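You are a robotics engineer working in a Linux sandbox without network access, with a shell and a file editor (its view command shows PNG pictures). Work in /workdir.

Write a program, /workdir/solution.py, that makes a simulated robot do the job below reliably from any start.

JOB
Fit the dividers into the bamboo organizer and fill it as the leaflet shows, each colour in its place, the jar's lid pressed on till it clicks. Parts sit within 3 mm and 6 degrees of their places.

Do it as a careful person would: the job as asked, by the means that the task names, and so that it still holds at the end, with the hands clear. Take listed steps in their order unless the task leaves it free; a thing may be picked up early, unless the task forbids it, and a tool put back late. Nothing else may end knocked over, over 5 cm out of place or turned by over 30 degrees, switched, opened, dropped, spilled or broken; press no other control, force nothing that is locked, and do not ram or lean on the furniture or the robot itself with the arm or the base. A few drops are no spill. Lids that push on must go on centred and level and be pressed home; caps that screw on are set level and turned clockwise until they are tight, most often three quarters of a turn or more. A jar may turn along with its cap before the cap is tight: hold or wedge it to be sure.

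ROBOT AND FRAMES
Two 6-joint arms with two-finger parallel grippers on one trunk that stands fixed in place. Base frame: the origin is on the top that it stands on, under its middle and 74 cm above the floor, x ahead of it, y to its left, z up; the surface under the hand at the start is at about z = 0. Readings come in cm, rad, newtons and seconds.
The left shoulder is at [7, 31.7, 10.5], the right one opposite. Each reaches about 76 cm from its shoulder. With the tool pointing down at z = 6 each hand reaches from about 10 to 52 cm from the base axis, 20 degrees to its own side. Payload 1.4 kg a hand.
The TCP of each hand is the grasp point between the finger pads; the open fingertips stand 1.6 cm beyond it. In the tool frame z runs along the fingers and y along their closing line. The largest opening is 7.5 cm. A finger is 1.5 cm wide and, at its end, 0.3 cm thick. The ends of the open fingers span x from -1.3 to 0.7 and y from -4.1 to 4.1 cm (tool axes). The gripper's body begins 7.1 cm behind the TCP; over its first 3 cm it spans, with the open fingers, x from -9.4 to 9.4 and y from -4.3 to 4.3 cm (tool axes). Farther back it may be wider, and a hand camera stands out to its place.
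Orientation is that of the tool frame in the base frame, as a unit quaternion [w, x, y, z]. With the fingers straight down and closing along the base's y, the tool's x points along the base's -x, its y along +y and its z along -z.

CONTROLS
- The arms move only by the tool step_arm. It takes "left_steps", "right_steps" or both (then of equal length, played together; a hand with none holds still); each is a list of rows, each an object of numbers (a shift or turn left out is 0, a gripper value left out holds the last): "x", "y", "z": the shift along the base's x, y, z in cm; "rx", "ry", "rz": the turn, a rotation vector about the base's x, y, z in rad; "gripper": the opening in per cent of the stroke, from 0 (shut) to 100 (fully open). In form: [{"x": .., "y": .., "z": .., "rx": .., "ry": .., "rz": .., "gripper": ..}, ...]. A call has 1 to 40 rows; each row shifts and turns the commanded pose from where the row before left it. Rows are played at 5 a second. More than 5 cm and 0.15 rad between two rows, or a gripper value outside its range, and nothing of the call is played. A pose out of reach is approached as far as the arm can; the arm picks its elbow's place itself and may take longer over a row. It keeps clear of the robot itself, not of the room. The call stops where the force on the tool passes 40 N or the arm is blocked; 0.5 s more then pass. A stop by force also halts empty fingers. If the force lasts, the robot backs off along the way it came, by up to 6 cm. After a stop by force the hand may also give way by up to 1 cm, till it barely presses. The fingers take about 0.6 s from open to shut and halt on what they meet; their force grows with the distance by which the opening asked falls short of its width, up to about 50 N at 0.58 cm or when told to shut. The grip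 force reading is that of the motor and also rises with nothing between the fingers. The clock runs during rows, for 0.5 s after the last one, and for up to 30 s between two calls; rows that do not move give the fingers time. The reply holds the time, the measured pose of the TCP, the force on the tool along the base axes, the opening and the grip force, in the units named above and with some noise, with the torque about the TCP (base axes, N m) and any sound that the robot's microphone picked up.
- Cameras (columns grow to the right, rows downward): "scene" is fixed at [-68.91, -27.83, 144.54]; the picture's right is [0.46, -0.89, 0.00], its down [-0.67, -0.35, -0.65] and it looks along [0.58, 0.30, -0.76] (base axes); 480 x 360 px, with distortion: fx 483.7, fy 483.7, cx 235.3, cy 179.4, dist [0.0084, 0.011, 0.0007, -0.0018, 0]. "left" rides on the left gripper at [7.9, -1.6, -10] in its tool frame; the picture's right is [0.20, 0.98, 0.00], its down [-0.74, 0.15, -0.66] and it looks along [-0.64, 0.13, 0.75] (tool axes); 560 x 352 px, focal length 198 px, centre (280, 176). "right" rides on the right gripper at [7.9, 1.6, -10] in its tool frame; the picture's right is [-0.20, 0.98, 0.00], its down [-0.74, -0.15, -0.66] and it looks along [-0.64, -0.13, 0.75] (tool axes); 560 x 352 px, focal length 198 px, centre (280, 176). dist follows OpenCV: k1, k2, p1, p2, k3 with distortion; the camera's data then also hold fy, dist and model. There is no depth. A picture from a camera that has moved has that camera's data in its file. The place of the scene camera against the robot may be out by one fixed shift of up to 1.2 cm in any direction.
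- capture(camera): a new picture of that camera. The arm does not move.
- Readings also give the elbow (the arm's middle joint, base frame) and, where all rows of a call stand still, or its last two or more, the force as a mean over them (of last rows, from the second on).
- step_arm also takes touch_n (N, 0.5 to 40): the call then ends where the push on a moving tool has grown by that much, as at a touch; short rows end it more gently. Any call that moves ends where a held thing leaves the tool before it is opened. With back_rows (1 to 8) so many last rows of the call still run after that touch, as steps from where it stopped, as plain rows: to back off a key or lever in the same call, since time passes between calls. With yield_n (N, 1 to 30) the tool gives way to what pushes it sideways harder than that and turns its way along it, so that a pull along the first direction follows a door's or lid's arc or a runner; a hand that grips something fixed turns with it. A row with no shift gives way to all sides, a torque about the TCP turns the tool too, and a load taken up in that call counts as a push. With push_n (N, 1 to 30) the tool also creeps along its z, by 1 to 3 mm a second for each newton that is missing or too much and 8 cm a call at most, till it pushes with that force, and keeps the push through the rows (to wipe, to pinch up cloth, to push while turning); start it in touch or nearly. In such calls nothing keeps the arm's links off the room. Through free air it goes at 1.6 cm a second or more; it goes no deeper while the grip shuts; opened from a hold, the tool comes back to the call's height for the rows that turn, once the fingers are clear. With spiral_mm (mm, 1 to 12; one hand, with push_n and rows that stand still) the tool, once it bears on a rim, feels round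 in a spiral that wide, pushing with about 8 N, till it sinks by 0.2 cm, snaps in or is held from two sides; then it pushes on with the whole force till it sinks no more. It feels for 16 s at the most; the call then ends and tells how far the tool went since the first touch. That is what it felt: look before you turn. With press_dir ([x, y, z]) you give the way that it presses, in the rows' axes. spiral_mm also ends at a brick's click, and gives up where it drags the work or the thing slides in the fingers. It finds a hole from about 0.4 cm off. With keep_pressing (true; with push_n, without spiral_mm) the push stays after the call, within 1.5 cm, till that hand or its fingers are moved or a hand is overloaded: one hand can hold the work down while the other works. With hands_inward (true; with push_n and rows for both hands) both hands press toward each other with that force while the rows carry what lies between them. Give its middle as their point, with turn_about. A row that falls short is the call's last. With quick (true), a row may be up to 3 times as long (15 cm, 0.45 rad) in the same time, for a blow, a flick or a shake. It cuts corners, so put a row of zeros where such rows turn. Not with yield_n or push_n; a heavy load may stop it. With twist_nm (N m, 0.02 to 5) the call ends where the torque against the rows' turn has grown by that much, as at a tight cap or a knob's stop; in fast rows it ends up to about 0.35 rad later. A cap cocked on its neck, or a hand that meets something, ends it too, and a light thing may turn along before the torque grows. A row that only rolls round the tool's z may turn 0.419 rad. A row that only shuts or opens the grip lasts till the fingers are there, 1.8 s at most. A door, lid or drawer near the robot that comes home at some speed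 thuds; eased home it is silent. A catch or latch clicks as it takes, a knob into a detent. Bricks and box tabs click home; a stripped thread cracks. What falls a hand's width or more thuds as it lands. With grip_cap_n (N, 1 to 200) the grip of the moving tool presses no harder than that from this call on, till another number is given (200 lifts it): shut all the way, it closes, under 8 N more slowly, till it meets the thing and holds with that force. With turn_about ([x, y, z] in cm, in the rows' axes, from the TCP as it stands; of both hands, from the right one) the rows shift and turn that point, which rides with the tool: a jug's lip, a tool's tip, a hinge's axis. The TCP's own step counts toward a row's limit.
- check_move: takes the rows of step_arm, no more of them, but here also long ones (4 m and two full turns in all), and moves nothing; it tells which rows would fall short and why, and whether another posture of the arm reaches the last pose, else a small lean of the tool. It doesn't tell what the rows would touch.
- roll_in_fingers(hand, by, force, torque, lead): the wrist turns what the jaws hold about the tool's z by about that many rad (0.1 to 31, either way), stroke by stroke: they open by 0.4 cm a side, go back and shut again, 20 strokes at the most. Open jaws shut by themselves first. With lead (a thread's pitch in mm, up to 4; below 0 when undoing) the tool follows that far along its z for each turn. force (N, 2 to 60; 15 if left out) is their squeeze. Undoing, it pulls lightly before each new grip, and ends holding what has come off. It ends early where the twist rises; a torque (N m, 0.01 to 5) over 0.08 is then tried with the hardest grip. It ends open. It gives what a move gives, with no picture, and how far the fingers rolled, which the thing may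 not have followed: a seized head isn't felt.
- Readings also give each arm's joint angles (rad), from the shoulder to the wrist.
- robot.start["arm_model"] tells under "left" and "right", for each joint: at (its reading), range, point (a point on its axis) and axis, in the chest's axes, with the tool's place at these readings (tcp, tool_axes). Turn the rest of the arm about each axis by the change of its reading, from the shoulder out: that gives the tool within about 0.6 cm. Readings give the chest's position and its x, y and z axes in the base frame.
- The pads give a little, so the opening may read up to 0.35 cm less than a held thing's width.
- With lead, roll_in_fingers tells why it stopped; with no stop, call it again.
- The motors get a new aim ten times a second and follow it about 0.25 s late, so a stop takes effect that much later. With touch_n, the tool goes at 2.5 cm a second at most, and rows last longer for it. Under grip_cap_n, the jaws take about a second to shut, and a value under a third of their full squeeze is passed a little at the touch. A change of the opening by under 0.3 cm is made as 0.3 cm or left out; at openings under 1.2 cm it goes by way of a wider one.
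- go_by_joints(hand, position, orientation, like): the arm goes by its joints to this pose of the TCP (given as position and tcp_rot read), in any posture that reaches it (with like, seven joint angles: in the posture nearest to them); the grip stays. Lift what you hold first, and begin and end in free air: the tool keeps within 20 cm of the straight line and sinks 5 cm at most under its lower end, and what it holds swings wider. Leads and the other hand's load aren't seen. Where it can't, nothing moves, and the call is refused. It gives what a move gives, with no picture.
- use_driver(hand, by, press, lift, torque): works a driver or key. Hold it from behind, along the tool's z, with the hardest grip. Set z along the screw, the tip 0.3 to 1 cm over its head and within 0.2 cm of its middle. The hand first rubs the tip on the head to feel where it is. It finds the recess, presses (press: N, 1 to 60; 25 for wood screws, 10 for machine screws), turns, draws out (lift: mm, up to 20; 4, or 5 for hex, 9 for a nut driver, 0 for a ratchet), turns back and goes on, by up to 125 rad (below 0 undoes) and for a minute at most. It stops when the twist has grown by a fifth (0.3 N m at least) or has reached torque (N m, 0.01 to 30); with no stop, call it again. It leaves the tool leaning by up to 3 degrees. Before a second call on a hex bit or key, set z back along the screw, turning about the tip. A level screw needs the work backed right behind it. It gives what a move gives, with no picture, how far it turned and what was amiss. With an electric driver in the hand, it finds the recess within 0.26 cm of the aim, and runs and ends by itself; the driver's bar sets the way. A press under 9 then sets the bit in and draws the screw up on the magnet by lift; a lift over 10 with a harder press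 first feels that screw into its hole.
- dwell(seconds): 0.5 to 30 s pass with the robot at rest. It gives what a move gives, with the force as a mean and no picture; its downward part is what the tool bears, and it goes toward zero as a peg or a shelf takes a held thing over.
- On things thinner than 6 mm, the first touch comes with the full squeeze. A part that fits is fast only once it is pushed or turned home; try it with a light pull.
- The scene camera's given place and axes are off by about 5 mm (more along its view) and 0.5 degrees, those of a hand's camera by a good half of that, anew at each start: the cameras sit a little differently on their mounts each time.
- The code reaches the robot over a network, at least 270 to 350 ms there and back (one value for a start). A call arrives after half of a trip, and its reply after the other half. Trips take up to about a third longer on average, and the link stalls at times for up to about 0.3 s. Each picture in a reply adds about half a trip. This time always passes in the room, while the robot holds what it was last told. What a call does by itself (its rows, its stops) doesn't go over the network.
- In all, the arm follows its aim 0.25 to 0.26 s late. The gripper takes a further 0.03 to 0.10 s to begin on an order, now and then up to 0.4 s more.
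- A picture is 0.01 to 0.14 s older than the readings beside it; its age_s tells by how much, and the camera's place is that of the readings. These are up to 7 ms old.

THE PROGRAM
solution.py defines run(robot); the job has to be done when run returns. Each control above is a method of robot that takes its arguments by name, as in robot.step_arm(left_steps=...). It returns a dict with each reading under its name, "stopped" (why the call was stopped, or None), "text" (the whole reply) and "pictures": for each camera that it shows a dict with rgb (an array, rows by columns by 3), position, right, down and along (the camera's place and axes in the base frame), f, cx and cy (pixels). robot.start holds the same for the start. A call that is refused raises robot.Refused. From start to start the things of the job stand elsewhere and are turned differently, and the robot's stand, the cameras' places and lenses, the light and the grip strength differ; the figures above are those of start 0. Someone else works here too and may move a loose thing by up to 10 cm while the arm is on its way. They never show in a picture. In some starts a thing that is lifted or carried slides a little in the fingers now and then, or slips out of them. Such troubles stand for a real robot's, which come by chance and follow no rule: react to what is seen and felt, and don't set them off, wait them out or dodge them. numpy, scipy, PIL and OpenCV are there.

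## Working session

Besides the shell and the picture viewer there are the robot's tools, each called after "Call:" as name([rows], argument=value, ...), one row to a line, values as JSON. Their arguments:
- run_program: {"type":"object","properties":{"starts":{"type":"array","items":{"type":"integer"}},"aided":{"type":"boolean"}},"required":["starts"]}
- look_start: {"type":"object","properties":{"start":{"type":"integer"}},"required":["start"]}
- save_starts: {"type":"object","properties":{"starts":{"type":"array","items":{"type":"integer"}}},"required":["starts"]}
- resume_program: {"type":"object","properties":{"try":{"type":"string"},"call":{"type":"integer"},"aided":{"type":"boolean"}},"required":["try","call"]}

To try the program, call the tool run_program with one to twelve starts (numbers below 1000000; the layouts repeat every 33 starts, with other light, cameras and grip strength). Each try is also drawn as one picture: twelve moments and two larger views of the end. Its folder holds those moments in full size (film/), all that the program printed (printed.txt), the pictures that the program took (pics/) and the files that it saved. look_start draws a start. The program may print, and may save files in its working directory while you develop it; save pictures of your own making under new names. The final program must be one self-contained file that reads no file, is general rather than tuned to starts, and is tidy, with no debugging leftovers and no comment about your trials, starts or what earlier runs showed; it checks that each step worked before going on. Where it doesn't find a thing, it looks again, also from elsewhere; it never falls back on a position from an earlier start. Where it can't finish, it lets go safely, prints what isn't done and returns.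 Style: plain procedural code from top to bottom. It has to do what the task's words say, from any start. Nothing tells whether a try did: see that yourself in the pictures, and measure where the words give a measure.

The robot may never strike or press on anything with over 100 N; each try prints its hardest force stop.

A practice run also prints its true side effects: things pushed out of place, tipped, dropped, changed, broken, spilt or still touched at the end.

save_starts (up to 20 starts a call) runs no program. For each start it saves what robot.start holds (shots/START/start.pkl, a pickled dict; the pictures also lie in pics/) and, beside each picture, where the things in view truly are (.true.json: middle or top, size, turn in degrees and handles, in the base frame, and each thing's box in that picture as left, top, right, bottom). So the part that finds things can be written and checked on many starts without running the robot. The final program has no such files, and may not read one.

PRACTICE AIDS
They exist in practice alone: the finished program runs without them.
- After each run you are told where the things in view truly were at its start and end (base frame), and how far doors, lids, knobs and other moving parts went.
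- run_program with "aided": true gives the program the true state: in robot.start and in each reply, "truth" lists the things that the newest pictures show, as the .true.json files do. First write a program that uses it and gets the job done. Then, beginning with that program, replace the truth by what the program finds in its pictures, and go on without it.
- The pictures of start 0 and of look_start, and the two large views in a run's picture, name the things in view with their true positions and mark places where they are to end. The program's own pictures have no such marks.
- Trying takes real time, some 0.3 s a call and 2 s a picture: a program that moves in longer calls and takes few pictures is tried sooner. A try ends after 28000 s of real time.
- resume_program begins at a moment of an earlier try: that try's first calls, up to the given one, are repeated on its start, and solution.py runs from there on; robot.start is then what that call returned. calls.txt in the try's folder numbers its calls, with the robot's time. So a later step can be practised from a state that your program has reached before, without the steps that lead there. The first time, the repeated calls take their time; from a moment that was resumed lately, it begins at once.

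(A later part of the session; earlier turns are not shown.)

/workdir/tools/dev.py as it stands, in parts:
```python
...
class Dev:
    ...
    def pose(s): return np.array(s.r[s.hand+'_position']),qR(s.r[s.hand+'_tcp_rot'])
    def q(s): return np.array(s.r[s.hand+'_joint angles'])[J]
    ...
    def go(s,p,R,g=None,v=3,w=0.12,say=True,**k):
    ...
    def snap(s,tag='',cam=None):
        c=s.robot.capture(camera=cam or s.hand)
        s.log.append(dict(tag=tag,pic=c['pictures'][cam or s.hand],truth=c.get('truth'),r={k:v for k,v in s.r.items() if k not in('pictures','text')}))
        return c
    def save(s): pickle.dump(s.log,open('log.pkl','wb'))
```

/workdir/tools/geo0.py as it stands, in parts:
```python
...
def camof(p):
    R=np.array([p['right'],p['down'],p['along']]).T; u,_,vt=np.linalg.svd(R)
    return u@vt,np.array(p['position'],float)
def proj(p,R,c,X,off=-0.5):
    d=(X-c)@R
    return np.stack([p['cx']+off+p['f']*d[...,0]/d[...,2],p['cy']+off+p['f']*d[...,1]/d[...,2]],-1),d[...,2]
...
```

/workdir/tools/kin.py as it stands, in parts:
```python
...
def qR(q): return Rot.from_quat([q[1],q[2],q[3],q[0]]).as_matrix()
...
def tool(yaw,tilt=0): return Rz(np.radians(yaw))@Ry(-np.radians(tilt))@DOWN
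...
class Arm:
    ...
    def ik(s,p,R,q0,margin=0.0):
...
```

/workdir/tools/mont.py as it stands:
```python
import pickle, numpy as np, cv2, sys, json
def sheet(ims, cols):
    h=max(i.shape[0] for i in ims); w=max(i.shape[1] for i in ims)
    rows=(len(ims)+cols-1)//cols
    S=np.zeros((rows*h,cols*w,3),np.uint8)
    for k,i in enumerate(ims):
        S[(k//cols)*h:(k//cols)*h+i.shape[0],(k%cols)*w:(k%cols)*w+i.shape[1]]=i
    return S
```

View /workdir/v/a.png

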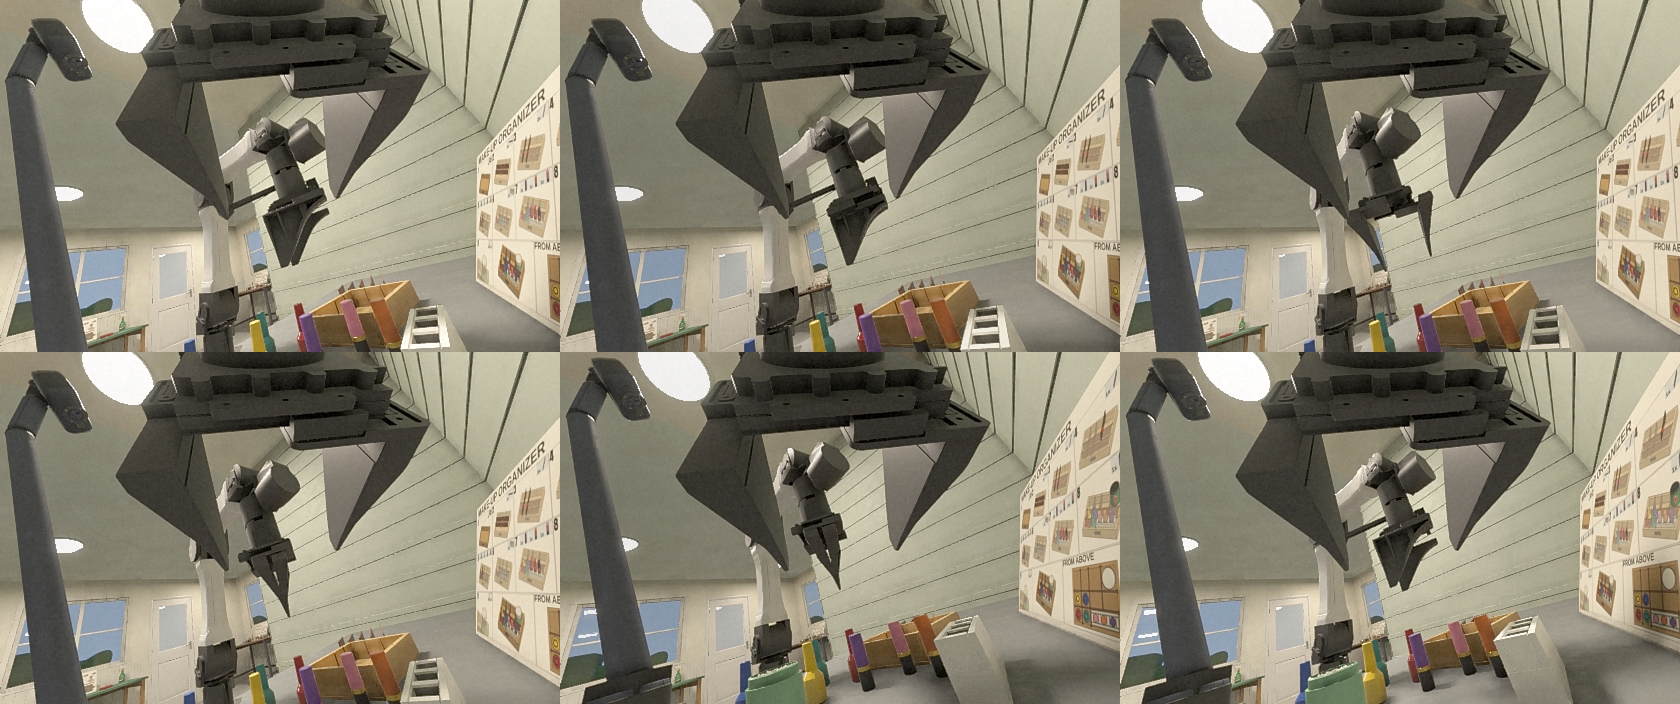

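View /workdir/v/b.png

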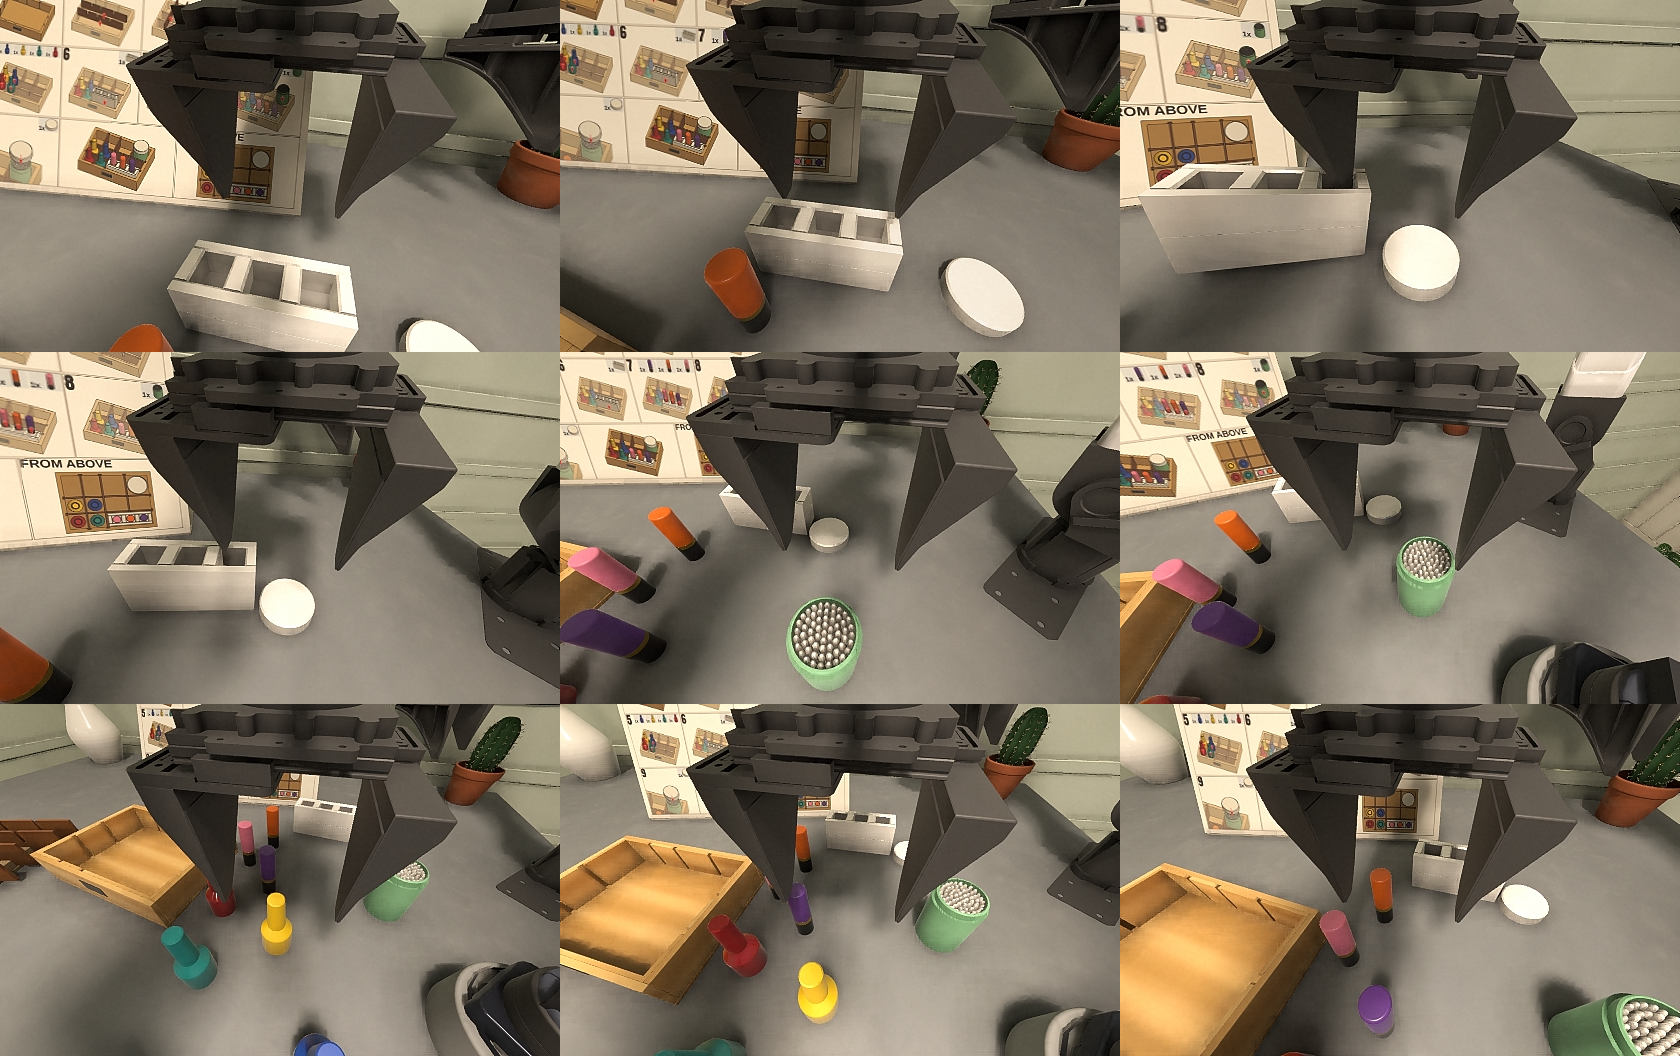

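```bash
cd /workdir
python3 - <<'E'
import sys; sys.path.insert(0,'/workdir/tools')
from mont import *
from kin import *
ims=[]
for s in range(33):
    d=pickle.load(open(f'/workdir/shots/{s}/start.pkl','rb')); p=d['pictures']['left']; R=qR(d['left_tcp_rot'])
    if s%3==0 or s<3: print(s,(R.T@(p['position']-d['left_position'])).round(2),(R.T@p['along']).round(3),(R.T@p['right']).round(3),p['f'],p['cx'],p['cy'],p.get('dist'),p['rgb'].shape, d['pictures']['scene']['f'],d['pictures']['scene'].get('dist'))
    ims.append(cv2.resize(p['rgb'][::-1,::-1,::-1],None,fx=0.55,fy=0.55,interpolation=cv2.INTER_AREA))
cv2.imwrite('v/a.png',sheet(ims,6))
L=pickle.load(open('runs/005_start0/log.pkl','rb'))
g=[L[22]]+[l for l in L if l['tag']=='grip']
ims=[cv2.resize((255*(l['pic']['rgb'][120:,80:450,::-1]/255)**0.6).astype('u1'),None,fx=2.5,fy=2.5,interpolation=cv2.INTER_CUBIC) for l in [g[0],g[1],g[2],g[4]]]
cv2.imwrite('v/b.png',sheet(ims,2))
E
```

```text
0 [ 7.78 -1.62 -9.96] [-0.642  0.132  0.755] [0.202 0.979 0.001] 197.5 280.0 176.0 None (352, 560, 3) 483.7 [ 0.0084  0.011   0.0007 -0.0018  0.    ]
1 [ 7.95 -1.66 -9.96] [-0.643  0.131  0.754] [0.2   0.98  0.001] 197.5 280.0 176.0 None (352, 560, 3) 405.0 [ 0.0084  0.011   0.0007 -0.0018  0.    ]
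2 [ 7.94 -1.53 -9.93] [-0.644  0.133  0.753] [ 0.201  0.98  -0.001] 197.5 280.0 176.0 None (352, 560, 3) 394.5 [ 0.0084  0.011   0.0007 -0.0018  0.    ]
3 [ 7.96 -1.66 -9.95] [-0.641  0.134  0.755] [ 0.204  0.979 -0.001] 197.5 280.0 176.0 None (352, 560, 3) 367.8 [ 0.0084  0.011   0.0007 -0.0018  0.    ]
6 [ 7.79 -1.58 -9.97] [-0.642  0.133  0.755] [0.204 0.979 0.   ] 197.5 280.0 176.0 None (352, 560, 3) 431.6 [ 0.0084  0.011   0.0007 -0.0018  0.    ]
9 [ 7.94 -1.55 -9.96] [-0.644  0.132  0.754] [0.202 0.979 0.001] 197.5 280.0 176.0 None (352, 560, 3) 483.7 [ 0.0084  0.011   0.0007 -0.0018  0.    ]
12 [ 7.93 -1.53 -9.93] [-0.643  0.134  0.754] [ 0.203  0.979 -0.001] 197.5 280.0 176.0 None (352, 560, 3) 447.6 [ 0.0084  0.011   0.0007 -0.0018  0.    ]
15 [ 7.88 -1.72 -9.97] [-0.641  0.134  0.755] [ 0.203  0.979 -0.001] 197.5 280.0 176.0 None (352, 560, 3) 401.0 [ 0.0084  0.011   0.0007 -0.0018  0.    ]
18 [ 7.85 -1.72 -9.96] [-0.644  0.132  0.754] [0.202 0.979 0.001] 197.5 280.0 176.0 None (352, 560, 3) 411.9 [ 0.0084  0.011   0.0007 -0.0018  0.    ]
21 [ 7.94 -1.52 -9.93] [-0.644  0.132  0.754] [0.201 0.979 0.001] 197.5 280.0 176.0 None (352, 560, 3) 483.7 [ 0.0084  0.011   0.0007 -0.0018  0.    ]
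24 [ 7.97 -1.53 -9.93] [-0.644  0.133  0.754] [ 0.202  0.979 -0.   ] 197.5 280.0 176.0 None (352, 560, 3) 415.7 [ 0.0084  0.011   0.0007 -0.0018  0.    ]
27 [ 7.79 -1.54 -9.97] [-0.644  0.133  0.753] [0.203 0.979 0.001] 197.5 280.0 176.0 None (352, 560, 3) 429.3 [ 0.0084  0.011   0.0007 -0.0018  0.    ]
30 [ 7.92 -1.56 -9.96] [-0.643  0.134  0.754] [ 0.203  0.979 -0.001] 197.5 280.0 176.0 None (352, 560, 3) 473.6 [ 0.0084  0.011   0.0007 -0.0018  0.    ]
```

View /workdir/v/a.png

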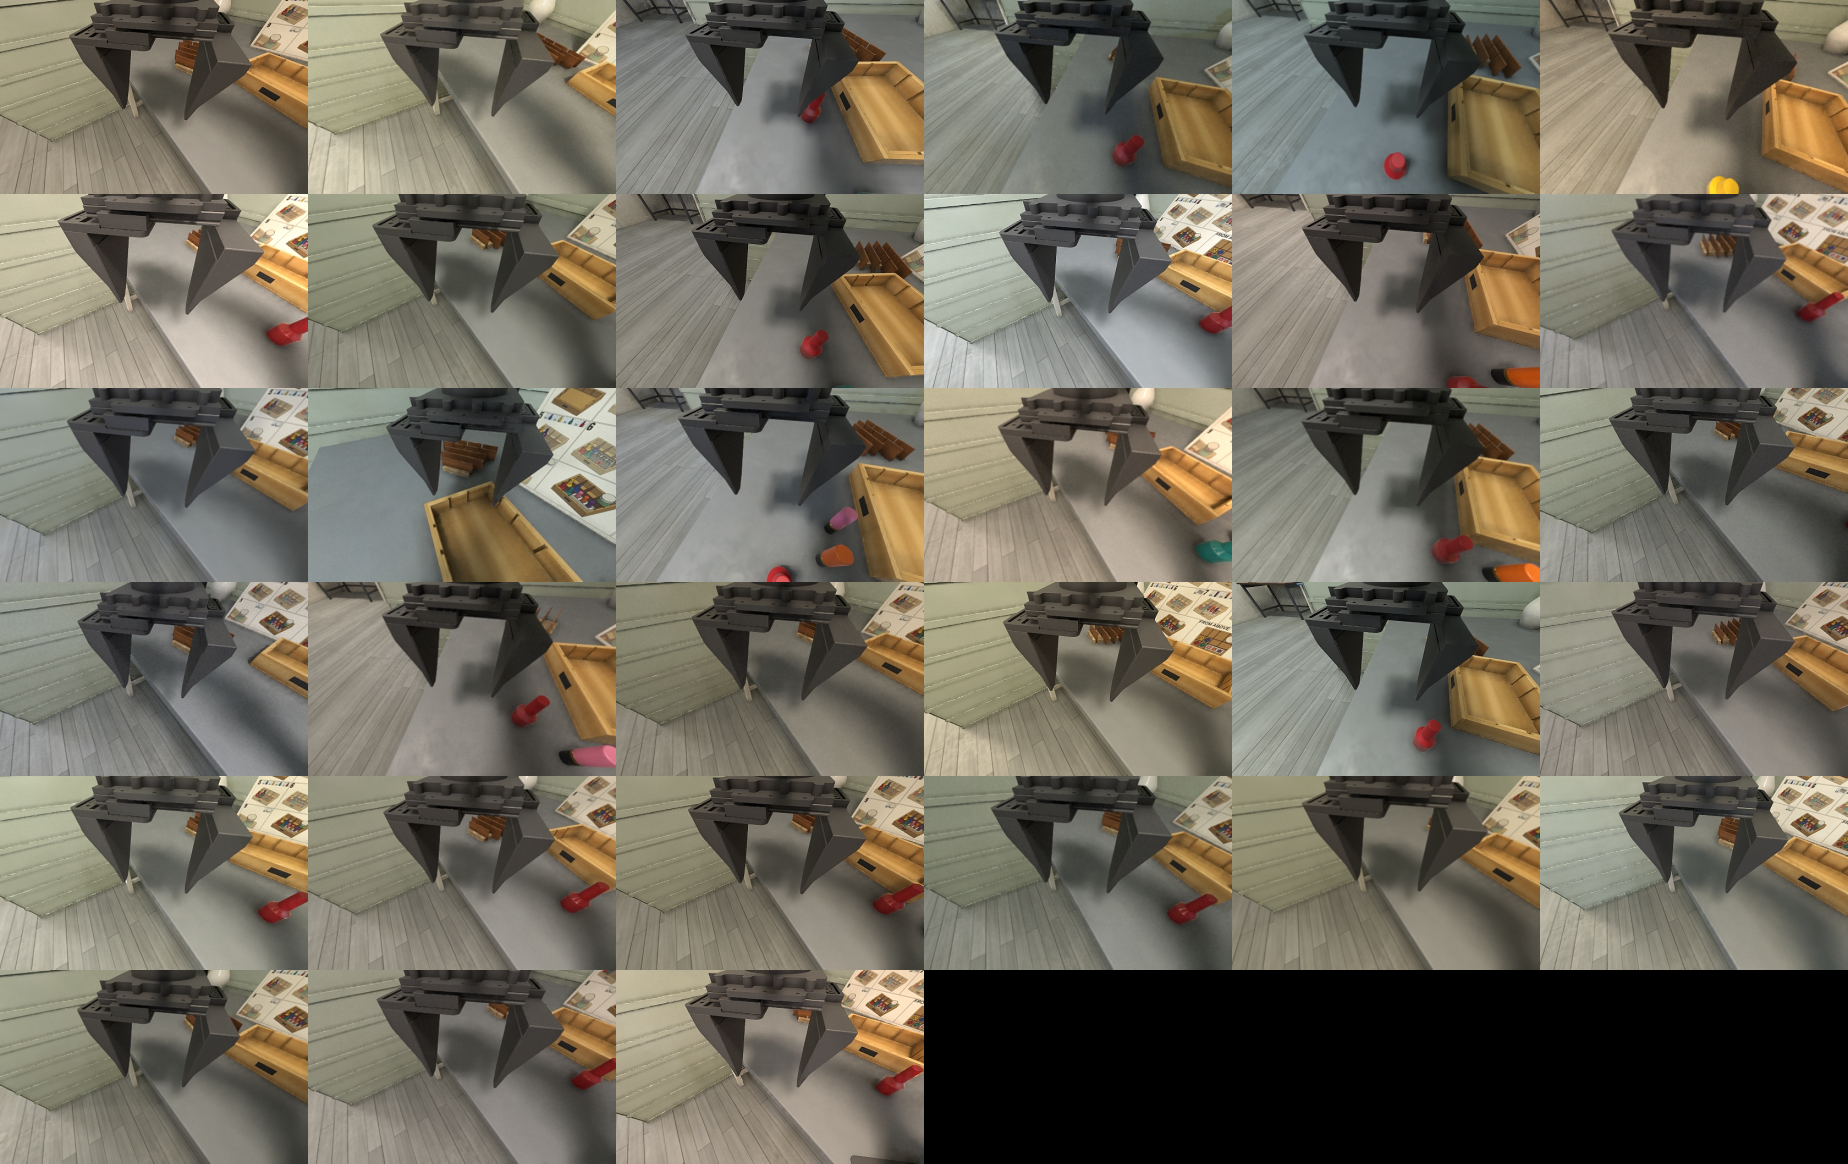

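View /workdir/v/b.png

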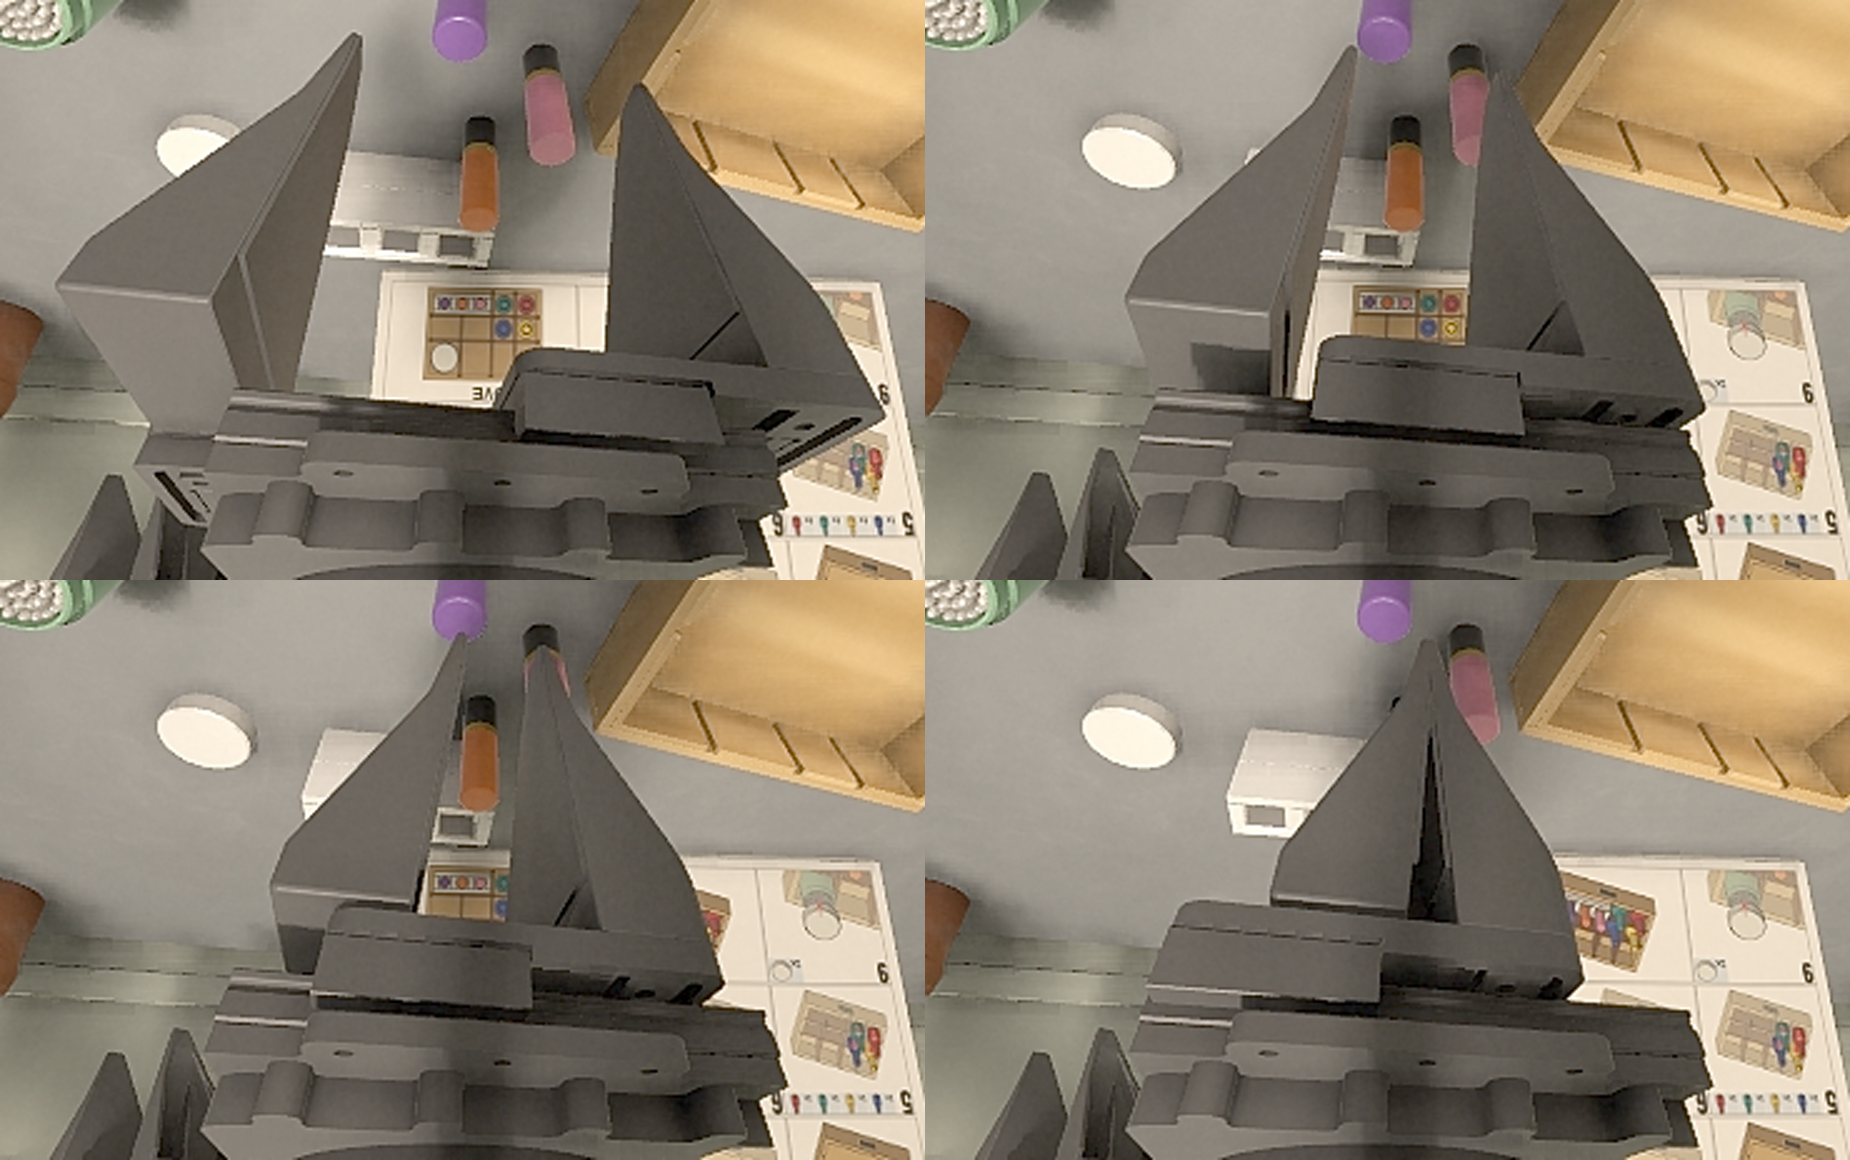

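```bash
cd /workdir; cat > tools/fing.py <<'E'
import sys; sys.path.insert(0,'/workdir/tools')
from geo0 import *
L=pickle.load(open('/workdir/runs/005_start0/log.pkl','rb'))
Rs=[];cs=[]
for s in range(33):
    d=pickle.load(open(f'/workdir/shots/{s}/start.pkl','rb')); R,c=camof(d['pictures']['left']); Rt=qR(d['left_tcp_rot'])
    Rs.append(Rt.T@R); cs.append(Rt.T@(c-d['left_position']))
u,_,vt=np.linalg.svd(np.mean(Rs,0)); R0=u@vt; c0=np.mean(cs,0)
print(R0.round(4),c0,np.std(cs,0))
for l in L[::4]:
    R,c=camof(l['pic']); Rt=qR(l['r']['left_tcp_rot']); print((Rt.T@(c-l['r']['left_position'])).round(2),end=' ')
print()
p=L[22]['pic']
ops=[7.51,3.8,1.91,0.0]; org=[(0,0),(925,0),(0,580),(925,580)]
A={'tip':[(356,34),(1351,46),(461,633),(1426,640)],'kink':[(303,92),(1312,100),(428,686),None],'sh':[(88,240),(1143,257),(283,848),(1281,857)],'cor':[(58,288),(1126,302),(272,888),(1270,895)],'in':[(212,302),(1272,312),(415,897),(1410,903)],'far':[(360,70),(1356,82),None,None],'base':[(150,430),None,None,None]}
B={'tip':[(640,85),(1499,72),(541,647),(1437,640)],'far':[(623,125),(1485,112),(528,690),None],'kink':[(700,170),(1550,158),(588,732),(1482,722)],'sh':[(805,275),(1648,270),(682,848),(1562,845)],'cor':[(883,412),(1706,408),(724,987),(1583,985)],'slide':[(527,348),(1325,336),(337,901),(1183,899)]}
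for sg,F in((-1,A),(1,B)):
  for k,v in F.items():
    obs=[(o,(np.array(q)-og+0.5)/2.5-0.5+[80,120]) for o,og,q in zip(ops,org,v) if q]
    if len(obs)<2: continue
    r=least_squares(lambda X:np.concatenate([proj(p,R0,c0,X+[0,sg*o/2,0])[0]-q for o,q in obs]),[0,0,0])
    print(sg,k,r.x.round(2),np.abs(r.fun).max().round(2))
E
python3 tools/fing.py
```

```text
[[ 2.022e-01 -7.386e-01 -6.431e-01]
 [ 9.793e-01  1.524e-01  1.330e-01]
 [-2.000e-04 -6.567e-01  7.541e-01]] [ 7.87455531 -1.59831609 -9.9542453 ] [0.07424051 0.07192083 0.02128891]
[ 7.63 -1.59 -9.86] [ 7.84 -1.59 -9.92] [ 7.83 -1.61 -9.88] [ 7.78 -1.58 -9.97] [ 7.79 -1.63 -9.89] [ 7.77 -1.59 -9.96] [ 7.8  -1.6  -9.96] 
-1 tip [ 1.01 -0.2   1.34] 0.91
-1 kink [ 0.68 -0.86 -0.8 ] 1.5
-1 sh [ 1.01 -2.5  -5.58] 1.79
-1 cor [ 0.95 -2.48 -6.25] 1.02
-1 in [ 1.16 -0.47 -6.29] 1.77
-1 far [0.2  0.03 0.94] 0.01
1 tip [0.83 0.13 1.65] 1.06
1 far [-0.18 -0.09  0.98] 0.81
1 kink [ 0.42  1.25 -1.12] 1.59
1 sh [ 0.2   2.85 -4.01] 2.52
1 cor [ 0.84  2.3  -6.98] 2.78
1 slide [ 1.07 -3.52 -6.48] 2.06
```

```bash
cd /workdir; python3 -c "
import sys; sys.path.insert(0,'tools')
from mont import *
L=pickle.load(open('runs/006_start0/log.pkl','rb'))
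def cr(i,x0,y0,w,h,k):
    im=L[i]['pic']['rgb'][::-1,::-1,::-1][y0:y0+h,x0:x0+w]
    return cv2.resize(im,None,fx=k,fy=k,interpolation=cv2.INTER_CUBIC)
S=sheet([cr(1,160,230,205,120,4.5),cr(4,190,160,205,150,4.5)[:540],np.hstack([cr(6,215,232,100,120,4.5),cr(9,340,150,100,120,4.5)]),cr(9,130,200,205,120,4.5)],2)
cv2.imwrite('v/a.png',S)
"
```

```text
(no output)
```

View /workdir/v/a.png

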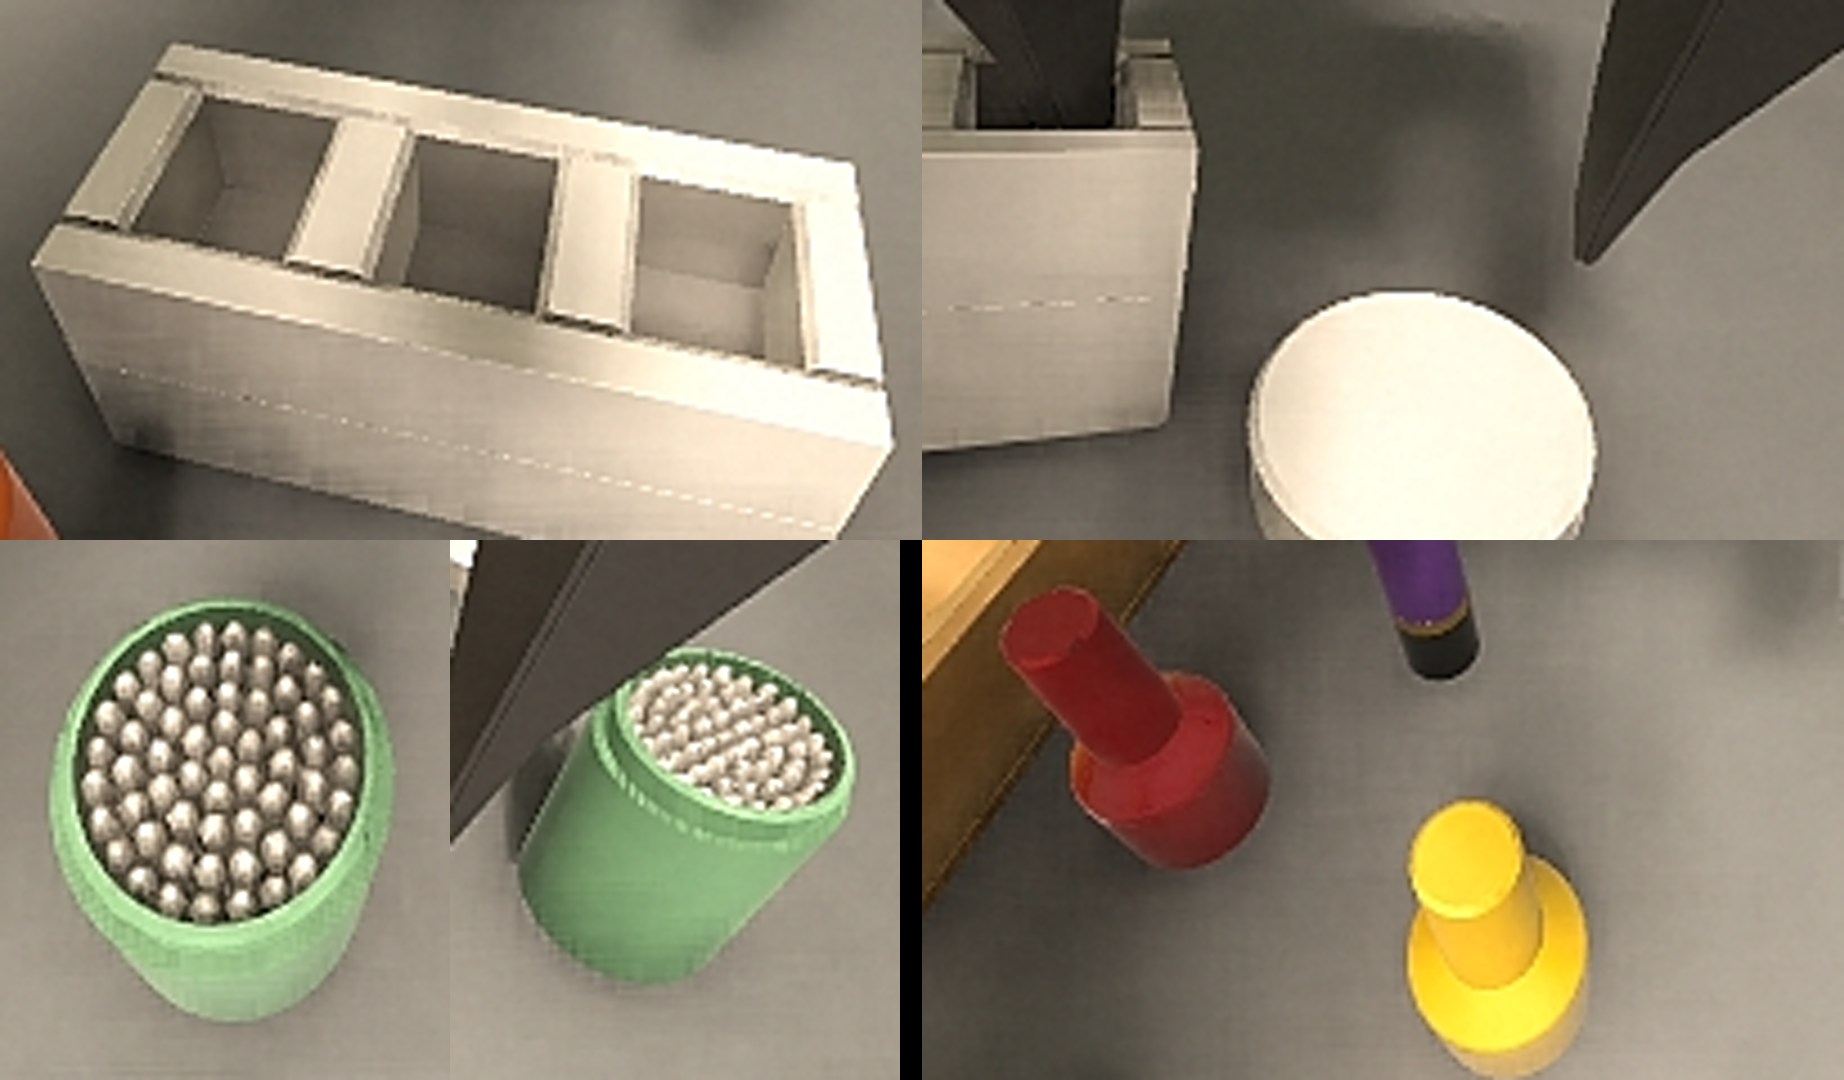

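```bash
cd /workdir; cat > solution.py <<'E'
import sys; sys.path.insert(0,'/workdir/tools')
from dev import *
def run(robot):
    D=Dev(robot); rng=np.random.default_rng(1)
    D.log.append(dict(tag='start',start=robot.start))
    T={t['name']:t for t in robot.start['truth']}
    o=np.array(T['bamboo organizer']['centre'][:2]); k=np.array(T['cross divider']['centre'][:2]); b=np.array([6,30.])
    def pol(r,az,z,dy,tilt,tag):
        p=np.r_[b+r*np.array([np.cos(np.radians(az)),np.sin(np.radians(az))]),z]
        for t in range(tilt,46,5):
            R=tool(az+dy,t)
            if D.arm.ik(p,R,D.q(),0.04)[1]<0.02:
                D.go(p,R,say=False,v=3.5,w=0.14); D.snap(tag); return
        print('skip',tag,r,az,dy)
    p0,R0=D.pose(); az0=np.degrees(np.arctan2(p0[1]-30,p0[0]-6))
    pol(30,az0,15,-az0/2,10,'first')
    ro=np.linalg.norm(o-b); ao=np.degrees(np.arctan2(*(o-b)[::-1]))
    rk=np.linalg.norm(k-b); ak=np.degrees(np.arctan2(*(k-b)[::-1]))
    for dr,da,z,dy,t in [(-10,0,14,0,15),(-5,-3,13,0,30),(0,3,13,-30,15),(-3,-3,13,30,25)]:
        pol(min(rk+dr,58+dr/2),ak+da,z,dy,t,'rack')
    for dr,da,z,dy,t in [(0,0,14,0,5),(-8,0,16,0,5),(0,5,13,-50,10),(0,5,13,-90,20),(-3,0,13,-20,30),(0,-5,13,40,10),(0,-5,13,80,15),(2,-5,13,60,35),(-12,0,14,0,0),(2,0,13,0,15)]:
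        pol(min(ro+dr,50),ao+da,z,dy,t,'org')
    for r,az,z,dy,t in [(30,-20,15,0,10),(34,-40,14,0,10),(36,-55,14,0,15),(30,-65,14,30,10),(22,-75,14,30,0),(22,-50,16,0,10),(24,-30,13,-40,0),(24,-30,13,40,0),(20,-10,14,0,0),(33,-45,13,70,10)]:
        pol(r,az,z,dy,t,'items')
    D.snap('scene','scene')
    D.save()
E
```

```text
(no output)
```

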